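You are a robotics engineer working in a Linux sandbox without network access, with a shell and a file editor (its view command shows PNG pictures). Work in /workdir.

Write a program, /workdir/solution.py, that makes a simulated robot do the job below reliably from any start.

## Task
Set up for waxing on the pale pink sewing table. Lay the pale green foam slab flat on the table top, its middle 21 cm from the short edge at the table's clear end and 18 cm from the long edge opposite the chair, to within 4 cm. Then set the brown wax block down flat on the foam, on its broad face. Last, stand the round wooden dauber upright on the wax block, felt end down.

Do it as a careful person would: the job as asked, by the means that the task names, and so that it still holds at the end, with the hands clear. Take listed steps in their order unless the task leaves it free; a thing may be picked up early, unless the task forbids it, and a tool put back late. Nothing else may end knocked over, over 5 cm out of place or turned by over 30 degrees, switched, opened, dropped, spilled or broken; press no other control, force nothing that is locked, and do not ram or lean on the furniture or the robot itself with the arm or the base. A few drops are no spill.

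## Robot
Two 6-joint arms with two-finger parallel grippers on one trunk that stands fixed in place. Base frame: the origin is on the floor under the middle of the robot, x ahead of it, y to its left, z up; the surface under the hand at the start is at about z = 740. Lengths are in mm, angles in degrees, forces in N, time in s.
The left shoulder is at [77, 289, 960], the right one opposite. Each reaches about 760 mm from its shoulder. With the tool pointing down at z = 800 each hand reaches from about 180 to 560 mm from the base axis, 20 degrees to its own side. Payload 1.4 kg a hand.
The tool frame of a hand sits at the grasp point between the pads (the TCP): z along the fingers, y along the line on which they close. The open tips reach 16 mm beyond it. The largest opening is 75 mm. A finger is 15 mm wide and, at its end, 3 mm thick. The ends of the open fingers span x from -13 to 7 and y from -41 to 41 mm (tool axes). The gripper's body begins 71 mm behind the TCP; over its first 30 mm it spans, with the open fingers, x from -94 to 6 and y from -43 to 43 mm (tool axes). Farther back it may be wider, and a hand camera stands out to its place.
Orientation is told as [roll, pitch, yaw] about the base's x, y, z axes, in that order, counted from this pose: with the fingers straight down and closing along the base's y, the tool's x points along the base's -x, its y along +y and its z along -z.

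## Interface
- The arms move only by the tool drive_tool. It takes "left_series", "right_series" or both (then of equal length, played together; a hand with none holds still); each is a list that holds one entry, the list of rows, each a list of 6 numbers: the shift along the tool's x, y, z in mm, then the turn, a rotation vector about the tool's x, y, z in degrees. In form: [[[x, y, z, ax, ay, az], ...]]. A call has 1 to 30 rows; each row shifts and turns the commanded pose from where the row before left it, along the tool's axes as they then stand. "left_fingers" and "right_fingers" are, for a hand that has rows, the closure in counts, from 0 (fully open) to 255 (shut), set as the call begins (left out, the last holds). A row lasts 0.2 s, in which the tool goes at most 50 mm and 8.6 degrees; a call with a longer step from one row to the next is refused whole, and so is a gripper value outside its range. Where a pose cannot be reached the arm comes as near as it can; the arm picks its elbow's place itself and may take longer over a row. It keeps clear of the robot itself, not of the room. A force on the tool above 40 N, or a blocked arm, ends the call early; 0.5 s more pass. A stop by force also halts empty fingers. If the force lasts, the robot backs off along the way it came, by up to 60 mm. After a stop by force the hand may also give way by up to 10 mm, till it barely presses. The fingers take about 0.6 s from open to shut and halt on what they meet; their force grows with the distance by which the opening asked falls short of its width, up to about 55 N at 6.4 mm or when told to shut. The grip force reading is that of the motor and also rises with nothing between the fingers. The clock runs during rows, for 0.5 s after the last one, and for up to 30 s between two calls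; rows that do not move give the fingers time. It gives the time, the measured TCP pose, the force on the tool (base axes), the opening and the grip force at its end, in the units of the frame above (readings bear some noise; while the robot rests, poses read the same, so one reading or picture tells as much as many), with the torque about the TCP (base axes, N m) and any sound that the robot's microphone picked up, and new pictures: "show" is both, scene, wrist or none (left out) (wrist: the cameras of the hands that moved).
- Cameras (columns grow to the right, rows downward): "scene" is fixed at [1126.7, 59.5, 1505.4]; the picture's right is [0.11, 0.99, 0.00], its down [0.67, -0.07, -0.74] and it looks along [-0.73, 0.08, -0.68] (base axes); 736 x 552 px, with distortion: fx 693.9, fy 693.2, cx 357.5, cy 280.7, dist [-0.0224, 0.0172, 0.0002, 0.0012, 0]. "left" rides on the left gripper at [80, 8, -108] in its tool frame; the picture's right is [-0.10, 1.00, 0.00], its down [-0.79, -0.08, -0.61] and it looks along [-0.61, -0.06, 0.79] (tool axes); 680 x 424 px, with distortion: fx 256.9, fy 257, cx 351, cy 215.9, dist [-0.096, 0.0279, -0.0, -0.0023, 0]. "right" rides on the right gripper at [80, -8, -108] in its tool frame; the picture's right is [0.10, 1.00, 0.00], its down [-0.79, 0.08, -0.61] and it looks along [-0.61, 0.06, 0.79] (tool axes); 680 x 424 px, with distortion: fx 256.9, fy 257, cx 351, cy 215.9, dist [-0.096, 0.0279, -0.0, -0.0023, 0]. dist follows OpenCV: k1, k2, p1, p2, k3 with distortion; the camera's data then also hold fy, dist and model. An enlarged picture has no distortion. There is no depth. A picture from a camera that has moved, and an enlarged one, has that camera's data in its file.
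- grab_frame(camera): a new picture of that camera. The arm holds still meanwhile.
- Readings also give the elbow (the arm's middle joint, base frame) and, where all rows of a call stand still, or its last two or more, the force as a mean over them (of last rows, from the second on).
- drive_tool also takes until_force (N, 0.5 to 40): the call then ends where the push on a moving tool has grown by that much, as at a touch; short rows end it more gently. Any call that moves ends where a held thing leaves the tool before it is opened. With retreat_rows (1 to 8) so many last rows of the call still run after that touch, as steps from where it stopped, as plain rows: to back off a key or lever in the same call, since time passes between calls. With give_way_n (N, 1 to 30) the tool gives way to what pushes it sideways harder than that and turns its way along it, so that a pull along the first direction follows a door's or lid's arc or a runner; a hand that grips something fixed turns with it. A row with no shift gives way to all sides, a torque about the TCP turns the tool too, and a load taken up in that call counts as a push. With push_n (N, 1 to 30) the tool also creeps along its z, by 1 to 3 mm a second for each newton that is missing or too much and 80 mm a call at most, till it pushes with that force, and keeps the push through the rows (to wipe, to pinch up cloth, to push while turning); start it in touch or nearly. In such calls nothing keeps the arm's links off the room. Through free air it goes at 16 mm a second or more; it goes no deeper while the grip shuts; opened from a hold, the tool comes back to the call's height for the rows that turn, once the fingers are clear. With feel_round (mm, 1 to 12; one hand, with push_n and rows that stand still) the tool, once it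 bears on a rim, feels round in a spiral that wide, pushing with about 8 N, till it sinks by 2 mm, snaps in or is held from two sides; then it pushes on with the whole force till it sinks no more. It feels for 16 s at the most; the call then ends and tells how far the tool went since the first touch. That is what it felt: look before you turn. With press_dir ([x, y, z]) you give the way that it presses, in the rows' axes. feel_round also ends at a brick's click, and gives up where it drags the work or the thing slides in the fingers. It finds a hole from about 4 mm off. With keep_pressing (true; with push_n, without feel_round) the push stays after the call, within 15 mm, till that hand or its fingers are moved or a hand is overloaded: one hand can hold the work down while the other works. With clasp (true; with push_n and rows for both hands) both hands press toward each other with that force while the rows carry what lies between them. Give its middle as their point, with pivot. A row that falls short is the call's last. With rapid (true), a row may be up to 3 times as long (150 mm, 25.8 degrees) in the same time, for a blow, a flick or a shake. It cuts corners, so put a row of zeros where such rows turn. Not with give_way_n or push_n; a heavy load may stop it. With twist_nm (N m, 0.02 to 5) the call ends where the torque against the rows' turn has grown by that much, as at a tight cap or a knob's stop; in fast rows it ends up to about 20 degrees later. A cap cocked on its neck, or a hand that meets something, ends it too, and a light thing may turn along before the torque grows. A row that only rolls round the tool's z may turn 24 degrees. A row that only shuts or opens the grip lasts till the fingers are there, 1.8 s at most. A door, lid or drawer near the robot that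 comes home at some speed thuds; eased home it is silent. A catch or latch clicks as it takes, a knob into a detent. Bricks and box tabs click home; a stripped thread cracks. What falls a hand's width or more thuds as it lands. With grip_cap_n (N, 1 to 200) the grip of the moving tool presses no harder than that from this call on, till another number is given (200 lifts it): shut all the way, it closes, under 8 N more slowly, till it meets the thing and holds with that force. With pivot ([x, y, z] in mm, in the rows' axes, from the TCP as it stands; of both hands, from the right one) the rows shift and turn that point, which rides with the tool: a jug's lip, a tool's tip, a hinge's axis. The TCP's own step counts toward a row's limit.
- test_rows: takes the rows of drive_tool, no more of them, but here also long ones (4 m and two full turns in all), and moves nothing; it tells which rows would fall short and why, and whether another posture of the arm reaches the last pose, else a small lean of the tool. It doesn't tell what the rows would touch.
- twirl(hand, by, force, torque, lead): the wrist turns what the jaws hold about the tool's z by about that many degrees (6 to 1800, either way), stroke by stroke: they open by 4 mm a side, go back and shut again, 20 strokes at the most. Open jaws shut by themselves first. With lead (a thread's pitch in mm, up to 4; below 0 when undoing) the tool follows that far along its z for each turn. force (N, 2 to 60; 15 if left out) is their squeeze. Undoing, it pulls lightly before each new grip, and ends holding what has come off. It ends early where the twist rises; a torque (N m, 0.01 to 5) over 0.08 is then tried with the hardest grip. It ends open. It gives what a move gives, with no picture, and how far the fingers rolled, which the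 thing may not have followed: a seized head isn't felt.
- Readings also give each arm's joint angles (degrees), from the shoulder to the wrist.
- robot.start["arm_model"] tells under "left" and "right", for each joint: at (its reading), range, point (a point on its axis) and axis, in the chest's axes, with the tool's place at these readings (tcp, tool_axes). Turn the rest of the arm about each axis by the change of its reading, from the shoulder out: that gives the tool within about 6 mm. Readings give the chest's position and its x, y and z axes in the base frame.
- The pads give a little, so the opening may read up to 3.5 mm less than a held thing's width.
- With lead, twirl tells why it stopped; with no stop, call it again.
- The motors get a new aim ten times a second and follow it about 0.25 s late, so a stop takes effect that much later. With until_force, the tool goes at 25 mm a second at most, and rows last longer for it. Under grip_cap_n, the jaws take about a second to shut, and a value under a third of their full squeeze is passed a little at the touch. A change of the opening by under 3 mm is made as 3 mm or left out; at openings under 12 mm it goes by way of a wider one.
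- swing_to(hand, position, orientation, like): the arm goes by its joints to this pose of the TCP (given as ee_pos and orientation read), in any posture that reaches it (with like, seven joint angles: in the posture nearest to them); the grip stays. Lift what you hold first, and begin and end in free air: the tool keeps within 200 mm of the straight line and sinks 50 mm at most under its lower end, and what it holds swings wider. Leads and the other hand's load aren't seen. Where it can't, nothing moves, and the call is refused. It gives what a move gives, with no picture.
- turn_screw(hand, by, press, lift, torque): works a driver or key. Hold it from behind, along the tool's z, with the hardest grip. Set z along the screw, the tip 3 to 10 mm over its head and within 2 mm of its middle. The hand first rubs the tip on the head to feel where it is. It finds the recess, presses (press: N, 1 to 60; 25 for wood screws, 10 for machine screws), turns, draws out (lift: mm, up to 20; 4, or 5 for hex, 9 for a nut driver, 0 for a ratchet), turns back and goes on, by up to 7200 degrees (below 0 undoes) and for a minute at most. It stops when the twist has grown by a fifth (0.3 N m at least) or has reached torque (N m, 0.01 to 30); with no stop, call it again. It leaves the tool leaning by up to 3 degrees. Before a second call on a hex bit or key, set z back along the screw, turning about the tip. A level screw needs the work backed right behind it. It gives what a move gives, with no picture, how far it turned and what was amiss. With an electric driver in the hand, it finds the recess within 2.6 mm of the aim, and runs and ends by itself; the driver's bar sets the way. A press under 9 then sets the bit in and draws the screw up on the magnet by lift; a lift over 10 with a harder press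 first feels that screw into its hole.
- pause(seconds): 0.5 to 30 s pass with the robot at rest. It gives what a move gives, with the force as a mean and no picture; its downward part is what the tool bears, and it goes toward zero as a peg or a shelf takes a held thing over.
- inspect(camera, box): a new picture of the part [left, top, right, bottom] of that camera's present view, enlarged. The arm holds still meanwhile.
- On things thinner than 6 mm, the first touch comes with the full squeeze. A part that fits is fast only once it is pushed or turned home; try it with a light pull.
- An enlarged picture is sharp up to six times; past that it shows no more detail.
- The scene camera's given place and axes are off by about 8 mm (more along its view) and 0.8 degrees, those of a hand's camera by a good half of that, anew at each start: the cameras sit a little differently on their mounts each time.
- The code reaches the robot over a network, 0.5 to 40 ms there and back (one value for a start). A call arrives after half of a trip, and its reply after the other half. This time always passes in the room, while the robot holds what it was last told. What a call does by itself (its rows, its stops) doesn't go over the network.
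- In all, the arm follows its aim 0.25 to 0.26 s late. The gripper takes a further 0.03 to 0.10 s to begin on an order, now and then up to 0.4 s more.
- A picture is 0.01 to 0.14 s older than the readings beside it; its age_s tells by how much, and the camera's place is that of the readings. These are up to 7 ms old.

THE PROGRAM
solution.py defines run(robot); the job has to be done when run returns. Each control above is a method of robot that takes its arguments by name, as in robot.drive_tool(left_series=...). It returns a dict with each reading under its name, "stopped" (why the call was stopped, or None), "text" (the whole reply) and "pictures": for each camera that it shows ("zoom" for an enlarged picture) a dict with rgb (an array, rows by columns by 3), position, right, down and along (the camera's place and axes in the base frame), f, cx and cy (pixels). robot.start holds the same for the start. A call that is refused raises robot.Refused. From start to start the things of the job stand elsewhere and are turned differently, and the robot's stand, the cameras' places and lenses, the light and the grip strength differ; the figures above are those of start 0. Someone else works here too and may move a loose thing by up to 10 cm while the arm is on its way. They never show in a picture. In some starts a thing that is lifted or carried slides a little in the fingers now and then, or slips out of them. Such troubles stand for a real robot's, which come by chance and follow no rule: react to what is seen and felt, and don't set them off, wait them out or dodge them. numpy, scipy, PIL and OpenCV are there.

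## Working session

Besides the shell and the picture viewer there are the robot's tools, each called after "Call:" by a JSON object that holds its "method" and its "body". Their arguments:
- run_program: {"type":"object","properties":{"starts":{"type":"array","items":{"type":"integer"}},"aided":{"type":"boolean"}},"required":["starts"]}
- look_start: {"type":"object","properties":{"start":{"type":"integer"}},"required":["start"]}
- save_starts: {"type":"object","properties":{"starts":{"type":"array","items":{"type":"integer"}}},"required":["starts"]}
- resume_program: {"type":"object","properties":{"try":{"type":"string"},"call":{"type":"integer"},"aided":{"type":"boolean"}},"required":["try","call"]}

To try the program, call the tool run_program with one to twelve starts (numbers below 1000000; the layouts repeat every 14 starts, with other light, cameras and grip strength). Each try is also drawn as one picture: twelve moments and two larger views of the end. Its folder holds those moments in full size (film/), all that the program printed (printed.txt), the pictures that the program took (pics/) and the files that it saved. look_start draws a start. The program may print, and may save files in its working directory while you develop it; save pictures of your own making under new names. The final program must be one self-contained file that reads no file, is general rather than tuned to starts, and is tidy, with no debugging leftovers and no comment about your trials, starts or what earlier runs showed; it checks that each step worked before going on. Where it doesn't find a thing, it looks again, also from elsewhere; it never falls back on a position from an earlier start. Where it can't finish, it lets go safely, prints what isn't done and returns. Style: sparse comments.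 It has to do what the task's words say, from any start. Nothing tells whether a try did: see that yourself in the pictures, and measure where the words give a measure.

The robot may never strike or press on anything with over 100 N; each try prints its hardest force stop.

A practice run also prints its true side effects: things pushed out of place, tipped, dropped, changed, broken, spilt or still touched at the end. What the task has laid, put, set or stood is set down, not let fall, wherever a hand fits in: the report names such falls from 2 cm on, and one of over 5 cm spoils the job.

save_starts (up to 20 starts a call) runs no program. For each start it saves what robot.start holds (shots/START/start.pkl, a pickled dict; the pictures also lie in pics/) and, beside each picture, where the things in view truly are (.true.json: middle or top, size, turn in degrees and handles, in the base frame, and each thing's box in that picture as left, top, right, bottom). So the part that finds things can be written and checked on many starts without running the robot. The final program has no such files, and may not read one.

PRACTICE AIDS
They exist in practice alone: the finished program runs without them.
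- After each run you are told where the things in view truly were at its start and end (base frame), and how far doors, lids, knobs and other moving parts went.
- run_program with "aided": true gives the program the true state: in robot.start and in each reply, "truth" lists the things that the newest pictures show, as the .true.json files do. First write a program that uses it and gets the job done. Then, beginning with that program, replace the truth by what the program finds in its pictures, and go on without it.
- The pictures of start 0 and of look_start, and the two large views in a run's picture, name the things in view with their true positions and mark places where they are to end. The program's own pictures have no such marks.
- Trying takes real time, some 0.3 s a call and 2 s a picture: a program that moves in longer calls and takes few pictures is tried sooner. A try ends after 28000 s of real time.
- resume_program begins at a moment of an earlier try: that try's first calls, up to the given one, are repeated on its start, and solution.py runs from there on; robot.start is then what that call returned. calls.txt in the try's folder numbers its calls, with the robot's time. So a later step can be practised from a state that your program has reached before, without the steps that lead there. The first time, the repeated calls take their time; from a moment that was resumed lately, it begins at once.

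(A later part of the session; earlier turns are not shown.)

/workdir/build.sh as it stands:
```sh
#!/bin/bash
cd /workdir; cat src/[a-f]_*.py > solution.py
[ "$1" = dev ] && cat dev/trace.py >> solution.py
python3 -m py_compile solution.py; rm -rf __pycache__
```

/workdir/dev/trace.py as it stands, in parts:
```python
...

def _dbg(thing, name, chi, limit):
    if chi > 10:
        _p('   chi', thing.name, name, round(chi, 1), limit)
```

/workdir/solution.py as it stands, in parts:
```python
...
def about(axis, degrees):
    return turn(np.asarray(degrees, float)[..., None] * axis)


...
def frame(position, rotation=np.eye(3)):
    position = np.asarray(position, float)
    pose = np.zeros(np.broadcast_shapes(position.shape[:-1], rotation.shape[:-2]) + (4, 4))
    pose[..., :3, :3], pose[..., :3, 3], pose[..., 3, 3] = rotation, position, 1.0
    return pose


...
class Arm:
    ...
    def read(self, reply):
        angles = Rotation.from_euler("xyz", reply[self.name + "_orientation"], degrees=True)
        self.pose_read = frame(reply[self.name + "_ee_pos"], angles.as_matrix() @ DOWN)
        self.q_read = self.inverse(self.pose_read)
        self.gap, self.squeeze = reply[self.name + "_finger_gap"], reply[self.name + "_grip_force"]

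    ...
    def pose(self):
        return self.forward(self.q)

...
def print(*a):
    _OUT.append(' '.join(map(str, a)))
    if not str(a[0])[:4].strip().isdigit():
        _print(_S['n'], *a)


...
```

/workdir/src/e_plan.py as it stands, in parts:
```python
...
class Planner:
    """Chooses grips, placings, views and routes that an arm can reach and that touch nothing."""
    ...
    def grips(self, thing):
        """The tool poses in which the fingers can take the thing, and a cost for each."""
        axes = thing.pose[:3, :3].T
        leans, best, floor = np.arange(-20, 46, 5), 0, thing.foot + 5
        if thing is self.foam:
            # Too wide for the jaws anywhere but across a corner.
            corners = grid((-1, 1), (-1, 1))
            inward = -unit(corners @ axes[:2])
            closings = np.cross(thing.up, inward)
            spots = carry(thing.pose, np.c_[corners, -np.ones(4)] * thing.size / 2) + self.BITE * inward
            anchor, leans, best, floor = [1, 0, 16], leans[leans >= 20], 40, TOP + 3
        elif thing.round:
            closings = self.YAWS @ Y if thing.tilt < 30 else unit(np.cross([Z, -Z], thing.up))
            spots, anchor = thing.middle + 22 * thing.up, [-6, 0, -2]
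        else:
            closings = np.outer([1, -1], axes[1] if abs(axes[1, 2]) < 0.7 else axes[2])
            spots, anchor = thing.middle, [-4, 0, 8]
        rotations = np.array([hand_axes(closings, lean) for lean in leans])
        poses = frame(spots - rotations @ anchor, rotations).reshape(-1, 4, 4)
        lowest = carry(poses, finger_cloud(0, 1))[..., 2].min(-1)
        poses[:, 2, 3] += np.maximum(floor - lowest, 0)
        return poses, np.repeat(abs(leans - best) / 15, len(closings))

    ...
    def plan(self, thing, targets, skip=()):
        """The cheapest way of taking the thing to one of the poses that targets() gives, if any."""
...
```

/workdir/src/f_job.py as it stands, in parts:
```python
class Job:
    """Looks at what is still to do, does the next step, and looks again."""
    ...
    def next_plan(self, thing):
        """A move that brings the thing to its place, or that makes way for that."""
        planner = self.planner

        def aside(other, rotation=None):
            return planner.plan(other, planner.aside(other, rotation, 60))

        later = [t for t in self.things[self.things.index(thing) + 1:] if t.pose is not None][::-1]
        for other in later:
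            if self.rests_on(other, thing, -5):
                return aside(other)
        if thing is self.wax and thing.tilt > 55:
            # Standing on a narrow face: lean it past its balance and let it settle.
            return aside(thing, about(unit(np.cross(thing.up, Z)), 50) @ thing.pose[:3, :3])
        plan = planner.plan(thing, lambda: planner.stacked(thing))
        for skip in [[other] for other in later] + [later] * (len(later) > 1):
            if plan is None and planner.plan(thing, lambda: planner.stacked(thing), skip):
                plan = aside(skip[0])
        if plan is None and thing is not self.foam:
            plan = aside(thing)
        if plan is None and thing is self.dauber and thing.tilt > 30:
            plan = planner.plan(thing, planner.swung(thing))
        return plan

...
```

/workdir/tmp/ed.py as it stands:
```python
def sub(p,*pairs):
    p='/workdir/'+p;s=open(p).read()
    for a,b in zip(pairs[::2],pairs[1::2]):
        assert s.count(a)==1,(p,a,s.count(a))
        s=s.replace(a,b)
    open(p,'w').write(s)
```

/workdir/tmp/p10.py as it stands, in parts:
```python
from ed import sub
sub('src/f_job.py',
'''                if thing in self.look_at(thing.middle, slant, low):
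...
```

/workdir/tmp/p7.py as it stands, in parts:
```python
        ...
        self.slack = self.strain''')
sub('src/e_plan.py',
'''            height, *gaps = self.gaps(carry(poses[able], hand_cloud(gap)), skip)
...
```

Call:
{"method": "run_program", "body": {"starts": [1,2,8], "aided": true}}

```text
start 1: the program ran to its end; ended at 237 s after 136 calls; force stops 0; side effects: none; picture: runs/023_start1/film.png
truly, at the start (base frame, mm): foam block middle [673.0, 28.0, 751.0]; second sewing table top top [523.0, 297.0, 740.0], turned -135.0 degrees; leather wax block middle [495.0, -92.0, 751.0], turned 37.0 degrees; felt dauber middle [559.0, -209.0, 773.0], turned -84.0 degrees
truly, at the end (base frame, mm): foam block middle [411.0, 112.0, 751.0]; second sewing table top top [523.0, 297.0, 740.0], turned -135.0 degrees; leather wax block middle [411.0, 111.0, 772.0], turned 84.0 degrees; felt dauber middle [411.0, 114.0, 816.0], turned -83.0 degrees
34 EDGE True
136 Done.

start 2: the program ran to its end; ended at 201 s after 108 calls; force stops 0; side effects: none; picture: runs/023_start2/film.png
truly, at the start (base frame, mm): foam block middle [673.0, -43.0, 751.0]; second sewing table top top [523.0, 226.0, 740.0], turned -135.0 degrees; leather wax block middle [463.0, -194.0, 751.0], turned 91.0 degrees; felt dauber middle [598.0, -264.0, 773.0], turned -159.0 degrees
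truly, at the end (base frame, mm): foam block middle [416.0, 41.0, 751.0]; second sewing table top top [523.0, 226.0, 740.0], turned -135.0 degrees; leather wax block middle [416.0, 40.0, 772.0], turned 89.0 degrees; felt dauber middle [414.0, 39.0, 816.0], turned -160.0 degrees
34 EDGE True
47    STOP stopped in row 4 (left hand): the held thing left the tool; the commanded pose is now the measured one
47 Setback: stopped in row 4 (left hand): the held thing left the tool; the commanded pose is now the measured one
108 Done.

start 8: the program ran to its end; ended at 253 s after 139 calls; force stops 0; side effects: none; picture: runs/023_start8/film.png
truly, at the start (base frame, mm): foam block middle [638.0, 63.0, 751.0]; second sewing table top top [488.0, 332.0, 740.0], turned -135.0 degrees; leather wax block middle [462.0, -32.0, 751.0], turned 133.0 degrees; felt dauber middle [583.0, -171.0, 773.0], turned 148.0 degrees
truly, at the end (base frame, mm): foam block middle [379.0, 146.0, 751.0]; second sewing table top top [488.0, 332.0, 740.0], turned -135.0 degrees; leather wax block middle [378.0, 146.0, 772.0], turned 133.0 degrees; felt dauber middle [377.0, 149.0, 816.0], turned 149.0 degrees
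35 EDGE True
139 Done.
```

```bash
cd /workdir && for s in 1 8; do awk '$1>=46 && $1<=82' runs/023_start$s/trace.txt | grep -E 'PICK|release|fingers|look [lr]' | cut -c1-150; echo; done | head -60
```

```text
 46  94.1 look r F [ 3 -2  0]/ t0 | W*[-1 -4  1]/2 t0 | D [ 0 -5  0]/0 t0 | ih [ 5.6 -0.1 11.6] [ 71.   1. -70.]
 46  94.1 release [549. -95. 780.] h126 l-42
 49 105.5 look r f [ 1 -3  0]/ t0 | W*[  0 -10   2]/87 t87 | D [-4 -7  0]/0 t0 | ih [ 9.8 -0.9 13.7] [ 83.   0. -56.]
 50 105.5 release [546. -92. 782.] h126 l-32
 53 110.7 look r f [ 1 -3  0]/ t0 | W*[ -1 -10   1]/78 t87 | D [-4 -6  0]/0 t0 | ih [ 8.  -0.  13.2] [ 78.   2. -62.]
 54 110.7 release [548. -93. 781.] h126 l-36
 57 118.3 fingers right (75.0,) 74.6 0.0
 59 121.4 look r f [ 1 -3  0]/ t0 | W [-2 -7  0]/90 t90 | D [-4 -7  0]/0 t0
 60 121.4 PICK right wax block [ 555. -102.  784.] h126 l-15
 61 123.5 fingers right (70.0,) 69.5 0.1
 63 126.2 look r f [ 1 -3  0]/ t0 | W [-2 -7  0]/90 t90 | D [-4 -7  0]/0 t0
 68 132.5 look r f [ 1 -4  0]/ t0 | W [-2 -7  0]/90 t90 | D [-4 -7  0]/0 t0
 72 137.0 look r f [ 1 -4  0]/ t0 | W [-2 -8  0]/90 t90 | D [-5 -7  0]/0 t0
 73 140.3 fingers right (0, 25) 44.6 23.4
 75 142.6 look r f [ 1 -4  0]/ t0 | W*[-3 -8  1]/90 t90 | D [-4 -7  0]/0 t0 | ih [-5.1 -0.   8.6] [96. -1. 27.]
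 75 142.6 release [ 491. -113.  775.] h82 l34
 77 149.0 look r F [ 1 -4  0]/ t0 | W*[-3 -5  0]/42 t41 | d [-5 -7  0]/0 t0 | ih [-6.9  0.6 10.6] [97. -0. 26.]
 78 149.0 release [ 491. -116.  776.] h82 l35
 80 151.4 look r F [ 1 -4  0]/ t0 | W*[-3 -4  0]/40 t40 | d [-5 -7  0]/0 t0 | ih [-7.5  0.8 10.5] [96.  0. 28.]
 81 151.4 release [ 491. -116.  775.] h82 l34

 47  97.0 look r f [6 2 0]/ t0 | W*[7 3 1]/1 t0 | D [7 3 0]/0 t1 | ih [ 0.9  0.3 10.5] [ 65.   0. -76.]
 47  97.0 release [468.  -8. 782.] h-76 l-47
 50 106.8 look r F [7 3 0]/ t0 | W*[ 7  3 -1]/83 t87 | d [8 4 0]/0 t1 | ih [ 2.7  0.2 15.6] [ 61.   1. -79.]
 51 106.8 release [469. -13. 783.] h-77 l-51
 53 109.4 look r F [7 2 0]/ t0 | W*[ 8  3 -1]/88 t88 | d [8 4 0]/0 t1 | ih [ 2.6  0.3 15.7] [ 61.   0. -79.]
 54 109.4 release [469. -13. 783.] h-77 l-50
 56 114.4 fingers right (75.0,) 74.6 0.0
 58 117.5 look r F [7 2 0]/ t0 | W [9 2 0]/90 t90 | d [8 4 0]/0 t1
 59 117.5 PICK right wax block [469.  -5. 782.] h103 l15
 60 120.2 fingers right (70.0,) 69.6 0.0
 63 130.2 look r F [7 2 0]/ t0 | W [8 2 0]/90 t90 | d [8 3 0]/0 t1
 66 133.0 look r F [7 2 0]/ t0 | W [8 2 0]/90 t90 | d [8 3 0]/0 t1
 71 139.1 look r F [7 2 0]/ t0 | W [8 2 0]/90 t90 | d [8 3 0]/0 t1
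 73 144.2 fingers right (0, 25) 44.6 23.2
 75 146.6 look r F [7 2 0]/ t0 | W*[8 2 0]/90 t90 | d [8 3 0]/0 t1 | ih [-3.9  0.   7.8] [ 96.   0. -27.]
 75 146.6 release [529. -62. 780.] h133 l-34
 77 152.4 look r f [7 2 0]/ t0 | W*[8 5 1]/42 t41 | D [8 4 0]/0 t1 | ih [-3.8 -0.4  6.6] [ 97.  -1. -24.]
 78 152.4 release [529. -63. 778.] h133 l-36
 80 154.9 look r f [7 2 0]/ t0 | W*[8 3 1]/39 t40 | D [8 3 0]/0 t1 | ih [-2.9 -0.1  7. ] [ 97.  -0. -24.]
 81 154.9 release [529. -62. 778.] h133 l-36
```

```bash
cd /workdir/tmp && python3 - <<'E'
from ed import sub
sub('src/e_plan.py','''            spots, anchor = thing.middle, [-4, 0, 8]
''','''            spots, anchor = thing.middle + 12 * Z * (thing.tilt > 55), [-4, 0, 8]
''')
sub('src/f_job.py','Z)), 50) @','Z)), 42) @')
E
cd /workdir && cat > dev/e13.py <<'E'


# practice only: the wax is first stood on its end, then on its long narrow face
_next, _grips = Job.next_plan, Planner.grips
_SWAP = []


def grips(P, t):
    if t is not P.wax or not _SWAP: return _grips(P, t)
    keep = t.pose; t.pose = keep @ frame(0 * Z, about(X, 90))
    try: return _grips(P, t)
    finally: t.pose = keep


def next_plan(j, t):
    del _SWAP[:]
    if t is j.wax and j.lifts[t] < 2:
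        if t.tilt > 55: _SWAP.append(1)
        for a in (-88, 88):
            p = j.planner.plan(t, j.planner.aside(t, about(t.pose[:3, 2 if _SWAP else 1], a) @ t.pose[:3, :3]))
            if p: break
        print('EDGE', bool(p))
        if p: return p
        del _SWAP[:]
    return _next(j, t)


Job.next_plan, Planner.grips = next_plan, grips
E
./build.sh dev; cat dev/e13.py >> solution.py
```

```text
(no output)
```

Call:
{"method": "run_program", "body": {"starts": [1,8,4], "aided": true}}

```text
start 1: the program ran to its end; ended at 165 s after 83 calls; force stops 0; side effects: wax block tipped; picture: runs/024_start1/film.png
truly, at the start (base frame, mm): foam block middle [673.0, 28.0, 751.0]; second sewing table top top [523.0, 297.0, 740.0], turned -135.0 degrees; leather wax block middle [495.0, -92.0, 751.0], turned 37.0 degrees; felt dauber middle [559.0, -209.0, 773.0], turned -84.0 degrees
truly, at the end (base frame, mm): foam block middle [414.0, 114.0, 751.0]; second sewing table top top [523.0, 297.0, 740.0], turned -135.0 degrees; leather wax block middle [566.0, -91.0, 762.0], turned -52.0 degrees; felt dauber middle [559.0, -209.0, 773.0], turned -84.0 degrees
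35 EDGE True
62 EDGE True
79 Setback: there is no room for the wax block
79 Setback: there is no room for the wax block
79 Setback: there is no room for the wax block
79 Setback: there is no room for the wax block
79 Setback: there is no room for the wax block
83 Traceback (most recent call last):
  File "solution.py", line 1446, in run
    _run(_Rec(robot))
    ~~~~^^^^^^^^^^^^^
  File "solution.py", line 1343, in run
    Job(robot).run()
    ~~~~~~~~~~~~~~^^
  File "solution.py", line 1333, in run
    self.attempt(self.recover)
    ~~~~~~~~~~~~^^^^^^^^^^^^^^
  File "solution.py", line 1323, in attempt
    return action()
  File "solution.py", line 1282, in recover
    self.put_down()
    ~~~~~~~~~~~~~^^
  File "solution.py", line 1271, in put_down
    arm.reach(shifted(arm.pose, (world.level_under(thing, thing.middle) - thing.foot) * Z), 4, tries=1)
    ~~~~~~~~~^^^^^^^^^^^^^^^^^^^^^^^^^^^^^^^^^^^^^^^^^^^^^^^^^^^^^^^^^^^^^^^^^^^^^^^^^^^^^^^^^^^^^^^^^^
  File "solution.py", line 1402, in g
    after(self, r, *a, **k)
    ~~~~~^^^^^^^^^^^^^^^^^^
TypeError: <lambda>() takes 3 positional arguments but 4 were given

start 8: the program ran to its end; ended at 154 s after 78 calls; force stops 0; side effects: wax block tipped; picture: runs/024_start8/film.png
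truly, at the start (base frame, mm): foam block middle [638.0, 63.0, 751.0]; second sewing table top top [488.0, 332.0, 740.0], turned -135.0 degrees; leather wax block middle [462.0, -32.0, 751.0], turned 133.0 degrees; felt dauber middle [583.0, -171.0, 773.0], turned 148.0 degrees
truly, at the end (base frame, mm): foam block middle [379.0, 145.0, 751.0]; second sewing table top top [488.0, 332.0, 740.0], turned -135.0 degrees; leather wax block middle [455.0, 1.0, 775.0], turned 105.0 degrees; felt dauber middle [583.0, -171.0, 773.0], turned 148.0 degrees
34 EDGE True
61 EDGE True
74 Setback: there is no room for the wax block
74 Setback: there is no room for the wax block
74 Setback: there is no room for the wax block
74 Setback: there is no room for the wax block
74 Setback: there is no room for the wax block
78 Traceback (most recent call last):
  File "solution.py", line 1446, in run
    _run(_Rec(robot))
    ~~~~^^^^^^^^^^^^^
  File "solution.py", line 1343, in run
    Job(robot).run()
    ~~~~~~~~~~~~~~^^
  File "solution.py", line 1333, in run
    self.attempt(self.recover)
    ~~~~~~~~~~~~^^^^^^^^^^^^^^
  File "solution.py", line 1323, in attempt
    return action()
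  File "solution.py", line 1282, in recover
    self.put_down()
    ~~~~~~~~~~~~~^^
  File "solution.py", line 1271, in put_down
    arm.reach(shifted(arm.pose, (world.level_under(thing, thing.middle) - thing.foot) * Z), 4, tries=1)
    ~~~~~~~~~^^^^^^^^^^^^^^^^^^^^^^^^^^^^^^^^^^^^^^^^^^^^^^^^^^^^^^^^^^^^^^^^^^^^^^^^^^^^^^^^^^^^^^^^^^
  File "solution.py", line 1402, in g
    after(self, r, *a, **k)
    ~~~~~^^^^^^^^^^^^^^^^^^
TypeError: <lambda>() takes 3 positional arguments but 4 were given

start 4: the program ran to its end; ended at 301 s after 169 calls; force stops 0; side effects: wax block tipped; picture: runs/024_start4/film.png
truly, at the start (base frame, mm): foam block middle [638.0, 63.0, 751.0]; second sewing table top top [488.0, 332.0, 740.0], turned -135.0 degrees; leather wax block middle [414.0, -6.0, 751.0], turned -98.0 degrees; felt dauber middle [545.0, -90.0, 773.0], turned 149.0 degrees
truly, at the end (base frame, mm): foam block middle [384.0, 151.0, 751.0]; second sewing table top top [488.0, 332.0, 740.0], turned -135.0 degrees; leather wax block middle [384.0, 153.0, 772.0], turned 54.0 degrees; felt dauber middle [383.0, 152.0, 816.0], turned 149.0 degrees
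40 EDGE True
69 EDGE True
169 Done.
```

```bash
cd /workdir && sed -i 's/ \* Z), 4, tries=1)/ * Z), pace=4, tries=1)/' src/f_job.py; for s in 1 8; do awk '$1>=58' runs/024_start$s/trace.txt | grep -E 'PICK|release|fingers|look [lr]' | cut -c1-150; echo; done | head -60;  awk '$1>=85 && $1<125' runs/024_start4/trace.txt | grep -E 'PICK|release|fingers|look [lr]' | cut -c1-150
```

```text
 59 118.6 fingers right (70.0,) 69.5 0.1
 61 121.7 look r f [ 1 -4  0]/ t0 | W [-2 -8  0]/90 t90 | D [-4 -7  0]/0 t0
 62 121.7 PICK right wax block [ 554. -109.  790.] h52 l45
 65 129.9 look r F [ 1 -4  0]/ t0 | W [-2 -8  0]/90 t90 | D [-5 -7  0]/0 t0
 68 132.9 look r F [ 1 -3  0]/ t0 | W [-2 -8  0]/90 t90 | D [-5 -7  0]/0 t0
 72 137.6 look r F [ 1 -3  0]/ t0 | W [-2 -8  0]/90 t90 | d [-5 -7  0]/0 t0
 73 142.2 fingers right (0, 25) 21.6 21.9
 75 144.5 look r F [ 1 -3  0]/ t0 | W*[-3 -7  0]/88 t89 | D [-5 -7  0]/0 t0 | ih [ 7.   0.3 15.5] [70. 71.  0.]
 75 144.5 release [551. -92. 770.] h127 l-42
 78 155.7 look r f [ 1 -3  0]/ t0 | W*[ -2 -10   0]/92 t89 | D [-5 -7  0]/0 t0 | ih [ 8.8 -0.2 13.9] [70. 71.  0.]
 81 162.4 fingers right (70.0,) 69.5 0.0
 83 165.5 look r f [ 1 -3  0]/ t0 | W [-4 -7  1]/90 t90 | D [-5 -7  0]/0 t0

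 58 116.0 fingers right (70.0,) 69.6 0.0
 60 119.1 look r F [7 2 0]/ t0 | W [8 2 0]/90 t90 | d [8 3 0]/0 t1
 61 119.1 PICK left wax block [460.  -2. 790.] h13 l45
 62 121.2 fingers left (70.0,) 69.6 0.0
 65 132.9 look l F [7 2 0]/ t0 | w [8 2 0]/90 t90 | D [8 3 0]/0 t1
 68 136.1 look l f [7 2 0]/ t0 | w [8 2 0]/90 t90 | D [8 3 0]/0 t1
 71 139.1 look l f [7 2 0]/ t0 | W [8 2 0]/90 t90 | D [8 3 0]/0 t1
 72 143.8 fingers left (0, 25) 21.4 23.8
 74 146.1 look l f [7 2 0]/ t0 | W*[8 2 0]/91 t90 | D [8 3 0]/0 t1 | ih [ 7.   0.1 14.5] [71. 71.  0.]
 76 150.7 fingers left (70.0,) 70.0 0.1
 78 153.8 look l F [7 2 0]/ t0 | W [7 3 0]/90 t90 | D [8 4 0]/0 t1

 85 164.1 release [436. -16. 781.] h-142 l-37
 87 166.6 look l F [-6  5  0]/ t0 | W*[-5  6 -4]/89 t90 | D [-7  3  0]/0 t1 | ih [ 7.8 -0.6 28.7] [ 64. -77.  -2.]
 88 166.6 release [435. -16. 782.] h-142 l-38
 91 173.7 fingers left (70.0,) 70.1 0.1
 93 176.8 look l F [-6  5  0]/ t0 | W [-6  5  0]/90 t90 | D [-7  3  0]/0 t1
 94 176.8 PICK left wax block [455.   0. 783.] h-141 l0
 96 181.0 look l F [-5  5  0]/ t0 | W [-6  4  1]/90 t90 | D [-6  4  0]/0 t1
 99 183.9 look l F [-5  5  0]/ t0 | W [-6  4  1]/90 t90 | D [-6  4  0]/0 t1
102 186.8 look l F [-5  5  0]/ t0 | W [-6  4  1]/90 t90 | D [-6  4  0]/0 t1
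103 191.4 fingers left (0, 25) 21.6 20.6
105 193.7 look l F [-5  5  0]/ t0 | W*[-5  4  0]/89 t89 | D [-6  4  0]/0 t1 | ih [-4.5 -0.1 16.2] [   2. -100.    1.]
105 193.7 release [543.  40. 776.] h-127 l-2
107 199.3 look l f [-5  5  0]/ t0 | W*[-4  6  0]/133 t48 | d [-6  4  0]/0 t1 | ih [-3.7  1.2 20.5] [   3. -100.    1.]
108 199.3 release [539.  42. 778.] h-127 l-2
110 202.0 look l f [-5  5  0]/ t0 | W*[-4  5  0]/132 t48 | d [-6  4  0]/0 t1 | ih [-4.9  0.2 20.8] [   3. -100.    1.]
111 202.0 release [540.  43. 779.] h-127 l-3
114 209.2 fingers left (70.0,) 70.2 0.1
116 212.4 look l f  t0 | W [538  37 751] t0 | D [539 -86 773] t1
117 212.4 PICK right wax block [534.  31. 762.] h54 l30
118 214.9 fingers right (70.0,) 70.0 0.1
121 227.3 look r F [379 156 751] t0 | W [539  37 751] t0 | D [539 -85 773] t1
124 230.2 look r f  t0 | W [539  37 751] t0 | D [539 -85 773] t1
```

```bash
cd /workdir && sed -i '/_dbg(/d' src/d_world.py && python3 - <<'E'
s=open('/workdir/dev/trace.py').read()
s=s[:s.index('\n\ndef _dbg')]
open('/workdir/dev/trace.py','w').write(s)
E
./build.sh; python3 -m pyflakes solution.py 2>&1 | head; awk 'length>100{n++} length>108{print FILENAME":"FNR": "length} END{print n" over 100"}' src/*.py; python3 - <<'E'
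import re,ast
s=open('/workdir/solution.py').read()
names=set(re.findall(r'def (\w+)',s))|set(re.findall(r'self\.(\w+)\s*[=,]',s))|set(re.findall(r'^\s*([A-Z_]{2,})\b',s,re.M))
for n in sorted(names):
    if len(re.findall(r'\b'+n+r'\b',s))<2: print('once:',n)
E
./build.sh dev
```

```text
python3.13: No module named pyflakes
src/d_world.py:110: 111
src/d_world.py:137: 111
src/d_world.py:188: 113
src/e_plan.py:140: 120
src/f_job.py:74: 110
src/f_job.py:210: 116
35 over 100
```

Call:
{"method": "run_program", "body": {"starts": [56,57,58,59,60,61,62,63,64,65,66,67]}}

```text
start 56: the program ran to its end; ended at 159 s after 88 calls; force stops 0; side effects: none; picture: runs/025_start56/film.png
truly, at the start (base frame, mm): foam block middle [673.0, -43.0, 751.0]; second sewing table top top [523.0, 226.0, 740.0], turned -135.0 degrees; leather wax block middle [313.0, -39.0, 751.0], turned -144.0 degrees; felt dauber middle [545.0, -159.0, 773.0], turned 63.0 degrees
truly, at the end (base frame, mm): foam block middle [419.0, 38.0, 751.0]; second sewing table top top [523.0, 226.0, 740.0], turned -135.0 degrees; leather wax block middle [418.0, 40.0, 772.0], turned -144.0 degrees; felt dauber middle [418.0, 40.0, 816.0], turned 64.0 degrees
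88 Done.

start 57: the program ran to its end; ended at 159 s after 88 calls; force stops 0; side effects: none; picture: runs/025_start57/film.png
truly, at the start (base frame, mm): foam block middle [673.0, 28.0, 751.0]; second sewing table top top [523.0, 297.0, 740.0], turned -135.0 degrees; leather wax block middle [495.0, -92.0, 751.0], turned 37.0 degrees; felt dauber middle [559.0, -209.0, 773.0], turned -84.0 degrees
truly, at the end (base frame, mm): foam block middle [415.0, 112.0, 751.0]; second sewing table top top [523.0, 297.0, 740.0], turned -135.0 degrees; leather wax block middle [416.0, 111.0, 772.0], turned 37.0 degrees; felt dauber middle [414.0, 111.0, 816.0], turned -84.0 degrees
88 Done.

start 58: the program ran to its end; ended at 169 s after 92 calls; force stops 0; side effects: none; picture: runs/025_start58/film.png
truly, at the start (base frame, mm): foam block middle [673.0, -43.0, 751.0]; second sewing table top top [523.0, 226.0, 740.0], turned -135.0 degrees; leather wax block middle [463.0, -194.0, 751.0], turned 91.0 degrees; felt dauber middle [598.0, -264.0, 773.0], turned -159.0 degrees
truly, at the end (base frame, mm): foam block middle [419.0, 38.0, 751.0]; second sewing table top top [523.0, 226.0, 740.0], turned -135.0 degrees; leather wax block middle [420.0, 37.0, 772.0], turned 91.0 degrees; felt dauber middle [420.0, 38.0, 816.0], turned -157.0 degrees
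92 Done.

start 59: the program ran to its end; ended at 157 s after 87 calls; force stops 0; side effects: none; picture: runs/025_start59/film.png
truly, at the start (base frame, mm): foam block middle [673.0, -43.0, 751.0]; second sewing table top top [523.0, 226.0, 740.0], turned -135.0 degrees; leather wax block middle [454.0, -201.0, 751.0], turned -110.0 degrees; felt dauber middle [576.0, -264.0, 773.0], turned -134.0 degrees
truly, at the end (base frame, mm): foam block middle [416.0, 42.0, 751.0]; second sewing table top top [523.0, 226.0, 740.0], turned -135.0 degrees; leather wax block middle [417.0, 41.0, 772.0], turned -110.0 degrees; felt dauber middle [416.0, 43.0, 816.0], turned -135.0 degrees
87 Done.

start 60: the program ran to its end; ended at 164 s after 87 calls; force stops 0; side effects: none; picture: runs/025_start60/film.png
truly, at the start (base frame, mm): foam block middle [638.0, 63.0, 751.0]; second sewing table top top [488.0, 332.0, 740.0], turned -135.0 degrees; leather wax block middle [414.0, -6.0, 751.0], turned -98.0 degrees; felt dauber middle [545.0, -90.0, 773.0], turned 149.0 degrees
truly, at the end (base frame, mm): foam block middle [383.0, 150.0, 751.0]; second sewing table top top [488.0, 332.0, 740.0], turned -135.0 degrees; leather wax block middle [385.0, 150.0, 772.0], turned -98.0 degrees; felt dauber middle [387.0, 153.0, 816.0], turned 149.0 degrees
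87 Done.

start 61: the program ran to its end; ended at 191 s after 115 calls; force stops 0; side effects: none; picture: runs/025_start61/film.png
truly, at the start (base frame, mm): foam block middle [673.0, 28.0, 751.0]; second sewing table top top [523.0, 297.0, 740.0], turned -135.0 degrees; leather wax block middle [496.0, 81.0, 751.0], turned -7.0 degrees; felt dauber middle [590.0, -155.0, 773.0], turned -84.0 degrees
truly, at the end (base frame, mm): foam block middle [424.0, 106.0, 751.0]; second sewing table top top [523.0, 297.0, 740.0], turned -135.0 degrees; leather wax block middle [426.0, 105.0, 772.0], turned -6.0 degrees; felt dauber middle [425.0, 104.0, 816.0], turned -83.0 degrees
115 Done.

start 62: the program ran to its end; ended at 161 s after 88 calls; force stops 0; side effects: none; picture: runs/025_start62/film.png
truly, at the start (base frame, mm): foam block middle [673.0, 28.0, 751.0]; second sewing table top top [523.0, 297.0, 740.0], turned -135.0 degrees; leather wax block middle [479.0, -114.0, 751.0], turned 134.0 degrees; felt dauber middle [637.0, -156.0, 773.0], turned 75.0 degrees
truly, at the end (base frame, mm): foam block middle [418.0, 108.0, 751.0]; second sewing table top top [523.0, 297.0, 740.0], turned -135.0 degrees; leather wax block middle [419.0, 107.0, 772.0], turned 118.0 degrees; felt dauber middle [424.0, 109.0, 816.0], turned 72.0 degrees
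88 Done.

start 63: the program ran to its end; ended at 177 s after 99 calls; force stops 0; side effects: none; picture: runs/025_start63/film.png
truly, at the start (base frame, mm): foam block middle [638.0, -8.0, 751.0]; second sewing table top top [488.0, 262.0, 740.0], turned -135.0 degrees; leather wax block middle [404.0, -165.0, 751.0], turned -58.0 degrees; felt dauber middle [591.0, -168.0, 773.0], turned 54.0 degrees
truly, at the end (base frame, mm): foam block middle [375.0, 76.0, 751.0]; second sewing table top top [488.0, 262.0, 740.0], turned -135.0 degrees; leather wax block middle [374.0, 75.0, 772.0], turned -58.0 degrees; felt dauber middle [374.0, 76.0, 816.0], turned 54.0 degrees
45 Setback: the wax block has been moved
99 Done.

start 64: the program ran to its end; ended at 157 s after 89 calls; force stops 0; side effects: none; picture: runs/025_start64/film.png
truly, at the start (base frame, mm): foam block middle [638.0, 63.0, 751.0]; second sewing table top top [488.0, 332.0, 740.0], turned -135.0 degrees; leather wax block middle [462.0, -32.0, 751.0], turned 133.0 degrees; felt dauber middle [583.0, -171.0, 773.0], turned 148.0 degrees
truly, at the end (base frame, mm): foam block middle [376.0, 147.0, 751.0]; second sewing table top top [488.0, 332.0, 740.0], turned -135.0 degrees; leather wax block middle [373.0, 146.0, 772.0], turned 132.0 degrees; felt dauber middle [371.0, 148.0, 816.0], turned 161.0 degrees
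89 Done.

start 65: the program ran to its end; ended at 174 s after 96 calls; force stops 0; side effects: none; picture: runs/025_start65/film.png
truly, at the start (base frame, mm): foam block middle [638.0, -8.0, 751.0]; second sewing table top top [488.0, 262.0, 740.0], turned -135.0 degrees; leather wax block middle [431.0, -145.0, 751.0], turned -7.0 degrees; felt dauber middle [564.0, -201.0, 773.0], turned 107.0 degrees
truly, at the end (base frame, mm): foam block middle [383.0, 75.0, 751.0]; second sewing table top top [488.0, 262.0, 740.0], turned -135.0 degrees; leather wax block middle [388.0, 77.0, 772.0], turned -8.0 degrees; felt dauber middle [387.0, 77.0, 816.0], turned 107.0 degrees
96 Done.

start 66: the program ran to its end; ended at 178 s after 96 calls; force stops 0; side effects: none; picture: runs/025_start66/film.png
truly, at the start (base frame, mm): foam block middle [673.0, 28.0, 751.0]; second sewing table top top [523.0, 297.0, 740.0], turned -135.0 degrees; leather wax block middle [414.0, -31.0, 751.0], turned 100.0 degrees; felt dauber middle [525.0, -200.0, 773.0], turned -77.0 degrees
truly, at the end (base frame, mm): foam block middle [420.0, 104.0, 751.0]; second sewing table top top [523.0, 297.0, 740.0], turned -135.0 degrees; leather wax block middle [419.0, 104.0, 772.0], turned 99.0 degrees; felt dauber middle [422.0, 105.0, 816.0], turned -59.0 degrees
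68 Setback: the dauber has been moved
96 Done.

start 67: the program ran to its end; ended at 178 s after 101 calls; force stops 0; side effects: none; picture: runs/025_start67/film.png
truly, at the start (base frame, mm): foam block middle [638.0, -8.0, 751.0]; second sewing table top top [488.0, 262.0, 740.0], turned -135.0 degrees; leather wax block middle [482.0, -82.0, 751.0], turned 59.0 degrees; felt dauber middle [520.0, -242.0, 773.0], turned -67.0 degrees
truly, at the end (base frame, mm): foam block middle [379.0, 76.0, 751.0]; second sewing table top top [488.0, 262.0, 740.0], turned -135.0 degrees; leather wax block middle [378.0, 76.0, 772.0], turned 61.0 degrees; felt dauber middle [378.0, 77.0, 816.0], turned -66.0 degrees
45 Setback: the wax block has been moved
101 Done.
```

```bash
cd /workdir && cp -r src tmp/src_025 && awk 'length>100{print FILENAME":"FNR": "$0}' src/*.py
```

```text
src/a_geometry.py:126:     return about(closing, -np.asarray(lean)) @ np.stack([back, closing, np.cross(back, closing)], -1)
src/c_vision.py:16:         self.fit, yaw, origin = max(self.match(slopes, yaw + d, 0.8) for d in np.arange(-2, 2.1, 0.25))
src/c_vision.py:64:         lens = np.array([[self.f, 0, shot["cx"]], [0, shot.get("fy", self.f), shot["cy"]], [0, 0, 1]])
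src/c_vision.py:87:                                                np.ones((3, 3))) > 0 for colour, mask in masks.items()}
src/c_vision.py:164:         contours = cv2.findContours(blob.astype(np.uint8), cv2.RETR_EXTERNAL, cv2.CHAIN_APPROX_NONE)[0]
src/c_vision.py:240:         return box_distance(norm(local[..., :2], axis=-1)[..., None] * X + local * Z, np.eye(4), self.size)
src/c_vision.py:261:     return (Thing("foam slab", "green", [220, 92, 22], [rounded_box([220.5, 92.5, 22], 3.5)], flat, 1.2),
src/c_vision.py:288:         self.window = np.s_[max(top - pad, 0):top + height + pad, max(left - pad, 0):left + width + pad]
src/c_vision.py:312:             noise = np.hypot(0.6, thing.give * 0.5 * picture.f / norm(offset(guess, picture.camera)[:3]))
src/c_vision.py:325:         basis, root = np.linalg.qr(np.vstack([np.c_[weight, slope], np.diag([1 / 0.5] + [1e-6] * 6)]))
src/c_vision.py:332:         self.slack = np.average(np.minimum(abs(misfit) / noise, 3), weights=(free | (misfit > 0)) + 1e-3)
src/d_world.py:28:             self.accept(self.solve(lambda s: offset(arm.forward(arm.q_read + s[joints]), truth)[:3] / 6,
src/d_world.py:43:         return ["scene"] if name == "scene" else [(name, k) for k in ("joints", "backlash", "mount")]
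src/d_world.py:110:             sight_lines = np.linspace(ground, ground + (camera[:3, 3] - ground) * 22 / (camera[2, 3] - TOP), 5)
src/d_world.py:137:         return [b for b in self.things[:self.things.index(thing)] if b.pose is not None and b is not self.held]
src/d_world.py:156:                 if (near and ray[2] < -0.2 and 0.2 < share < 4 and inset.min() > -40 and inset[1] < 620
src/d_world.py:187:                 found.append(Sighting(picture, thing, frame(pose[:3, 3] + 44 * Z), taken).refine(spread))
src/d_world.py:188:                 found = [s for s in found if box_distance(carry(s.pose, thing.cloud), pose, wax.size).min() > -9]
src/d_world.py:192:         """Poses near this one, each with its spread in height and tilt and the misfit it may have."""
src/d_world.py:212:             return sighting.misfit(self.camera(name, state), nudged(thing.pose, state[self.part[thing]]))
src/d_world.py:246:             fingers = picture.silhouette(arm.pose, [finger_cloud(arm.gap, side) for side in (-1, 1)])[0]
src/d_world.py:259:             others = {t: pose for t, pose in poses.items() if t is not thing and t.colour == "brown"}
src/e_plan.py:18:         gaps = [points[..., 2] - TOP, self.world.table.machine_distance(points) - 30, points[..., 0] - 160]
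src/e_plan.py:46:             spots = carry(thing.pose, np.c_[corners, -np.ones(4)] * thing.size / 2) + self.BITE * inward
src/e_plan.py:79:         free = (off > 165) & (moved > least) & (self.gaps(spots[:, None] + 10 * Z, [thing])[1:].min(0) > 70)
src/e_plan.py:89:         """A function that gives the cheapest tool pose, and its cost, for setting the thing down."""
src/e_plan.py:117:                 options.append((cost[i] + placing(arm, grips[i])[0], Plan(arm, thing, targets, grips[i])))
src/e_plan.py:122:         """The hand and its load, in the tool's frame. The foam hangs down from its pinched corner."""
src/e_plan.py:140:         wanted = np.minimum(self.gaps(carry(ends, cloud), ()).min(1) - 3, 15 if held in (self.wax, self.dauber) else 28)
src/f_job.py:23:         if (abs(offset(goal, arm.pose)) < [45, 45, 45, 8, 8, 8]).all() and self.planner.clear(arm, goal):
src/f_job.py:53:         middle = np.mean([world.table.goal] + [t.middle for t in self.things if t.pose is not None], axis=0)
src/f_job.py:74:             if thing in world.look("scene") or thing in self.look_at(carry(world.table.pose, spot)[0], slant):
src/f_job.py:79:         return (thing.pose is not None and support.pose is not None and support.covers(thing.middle, margin)
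src/f_job.py:140:         # A thing that was lost in the glare and then found again where it was is trusted to be there.
src/f_job.py:210:             arm.reach(shifted(arm.pose, (world.level_under(thing, thing.middle) - thing.foot) * Z), pace=4, tries=1)
```

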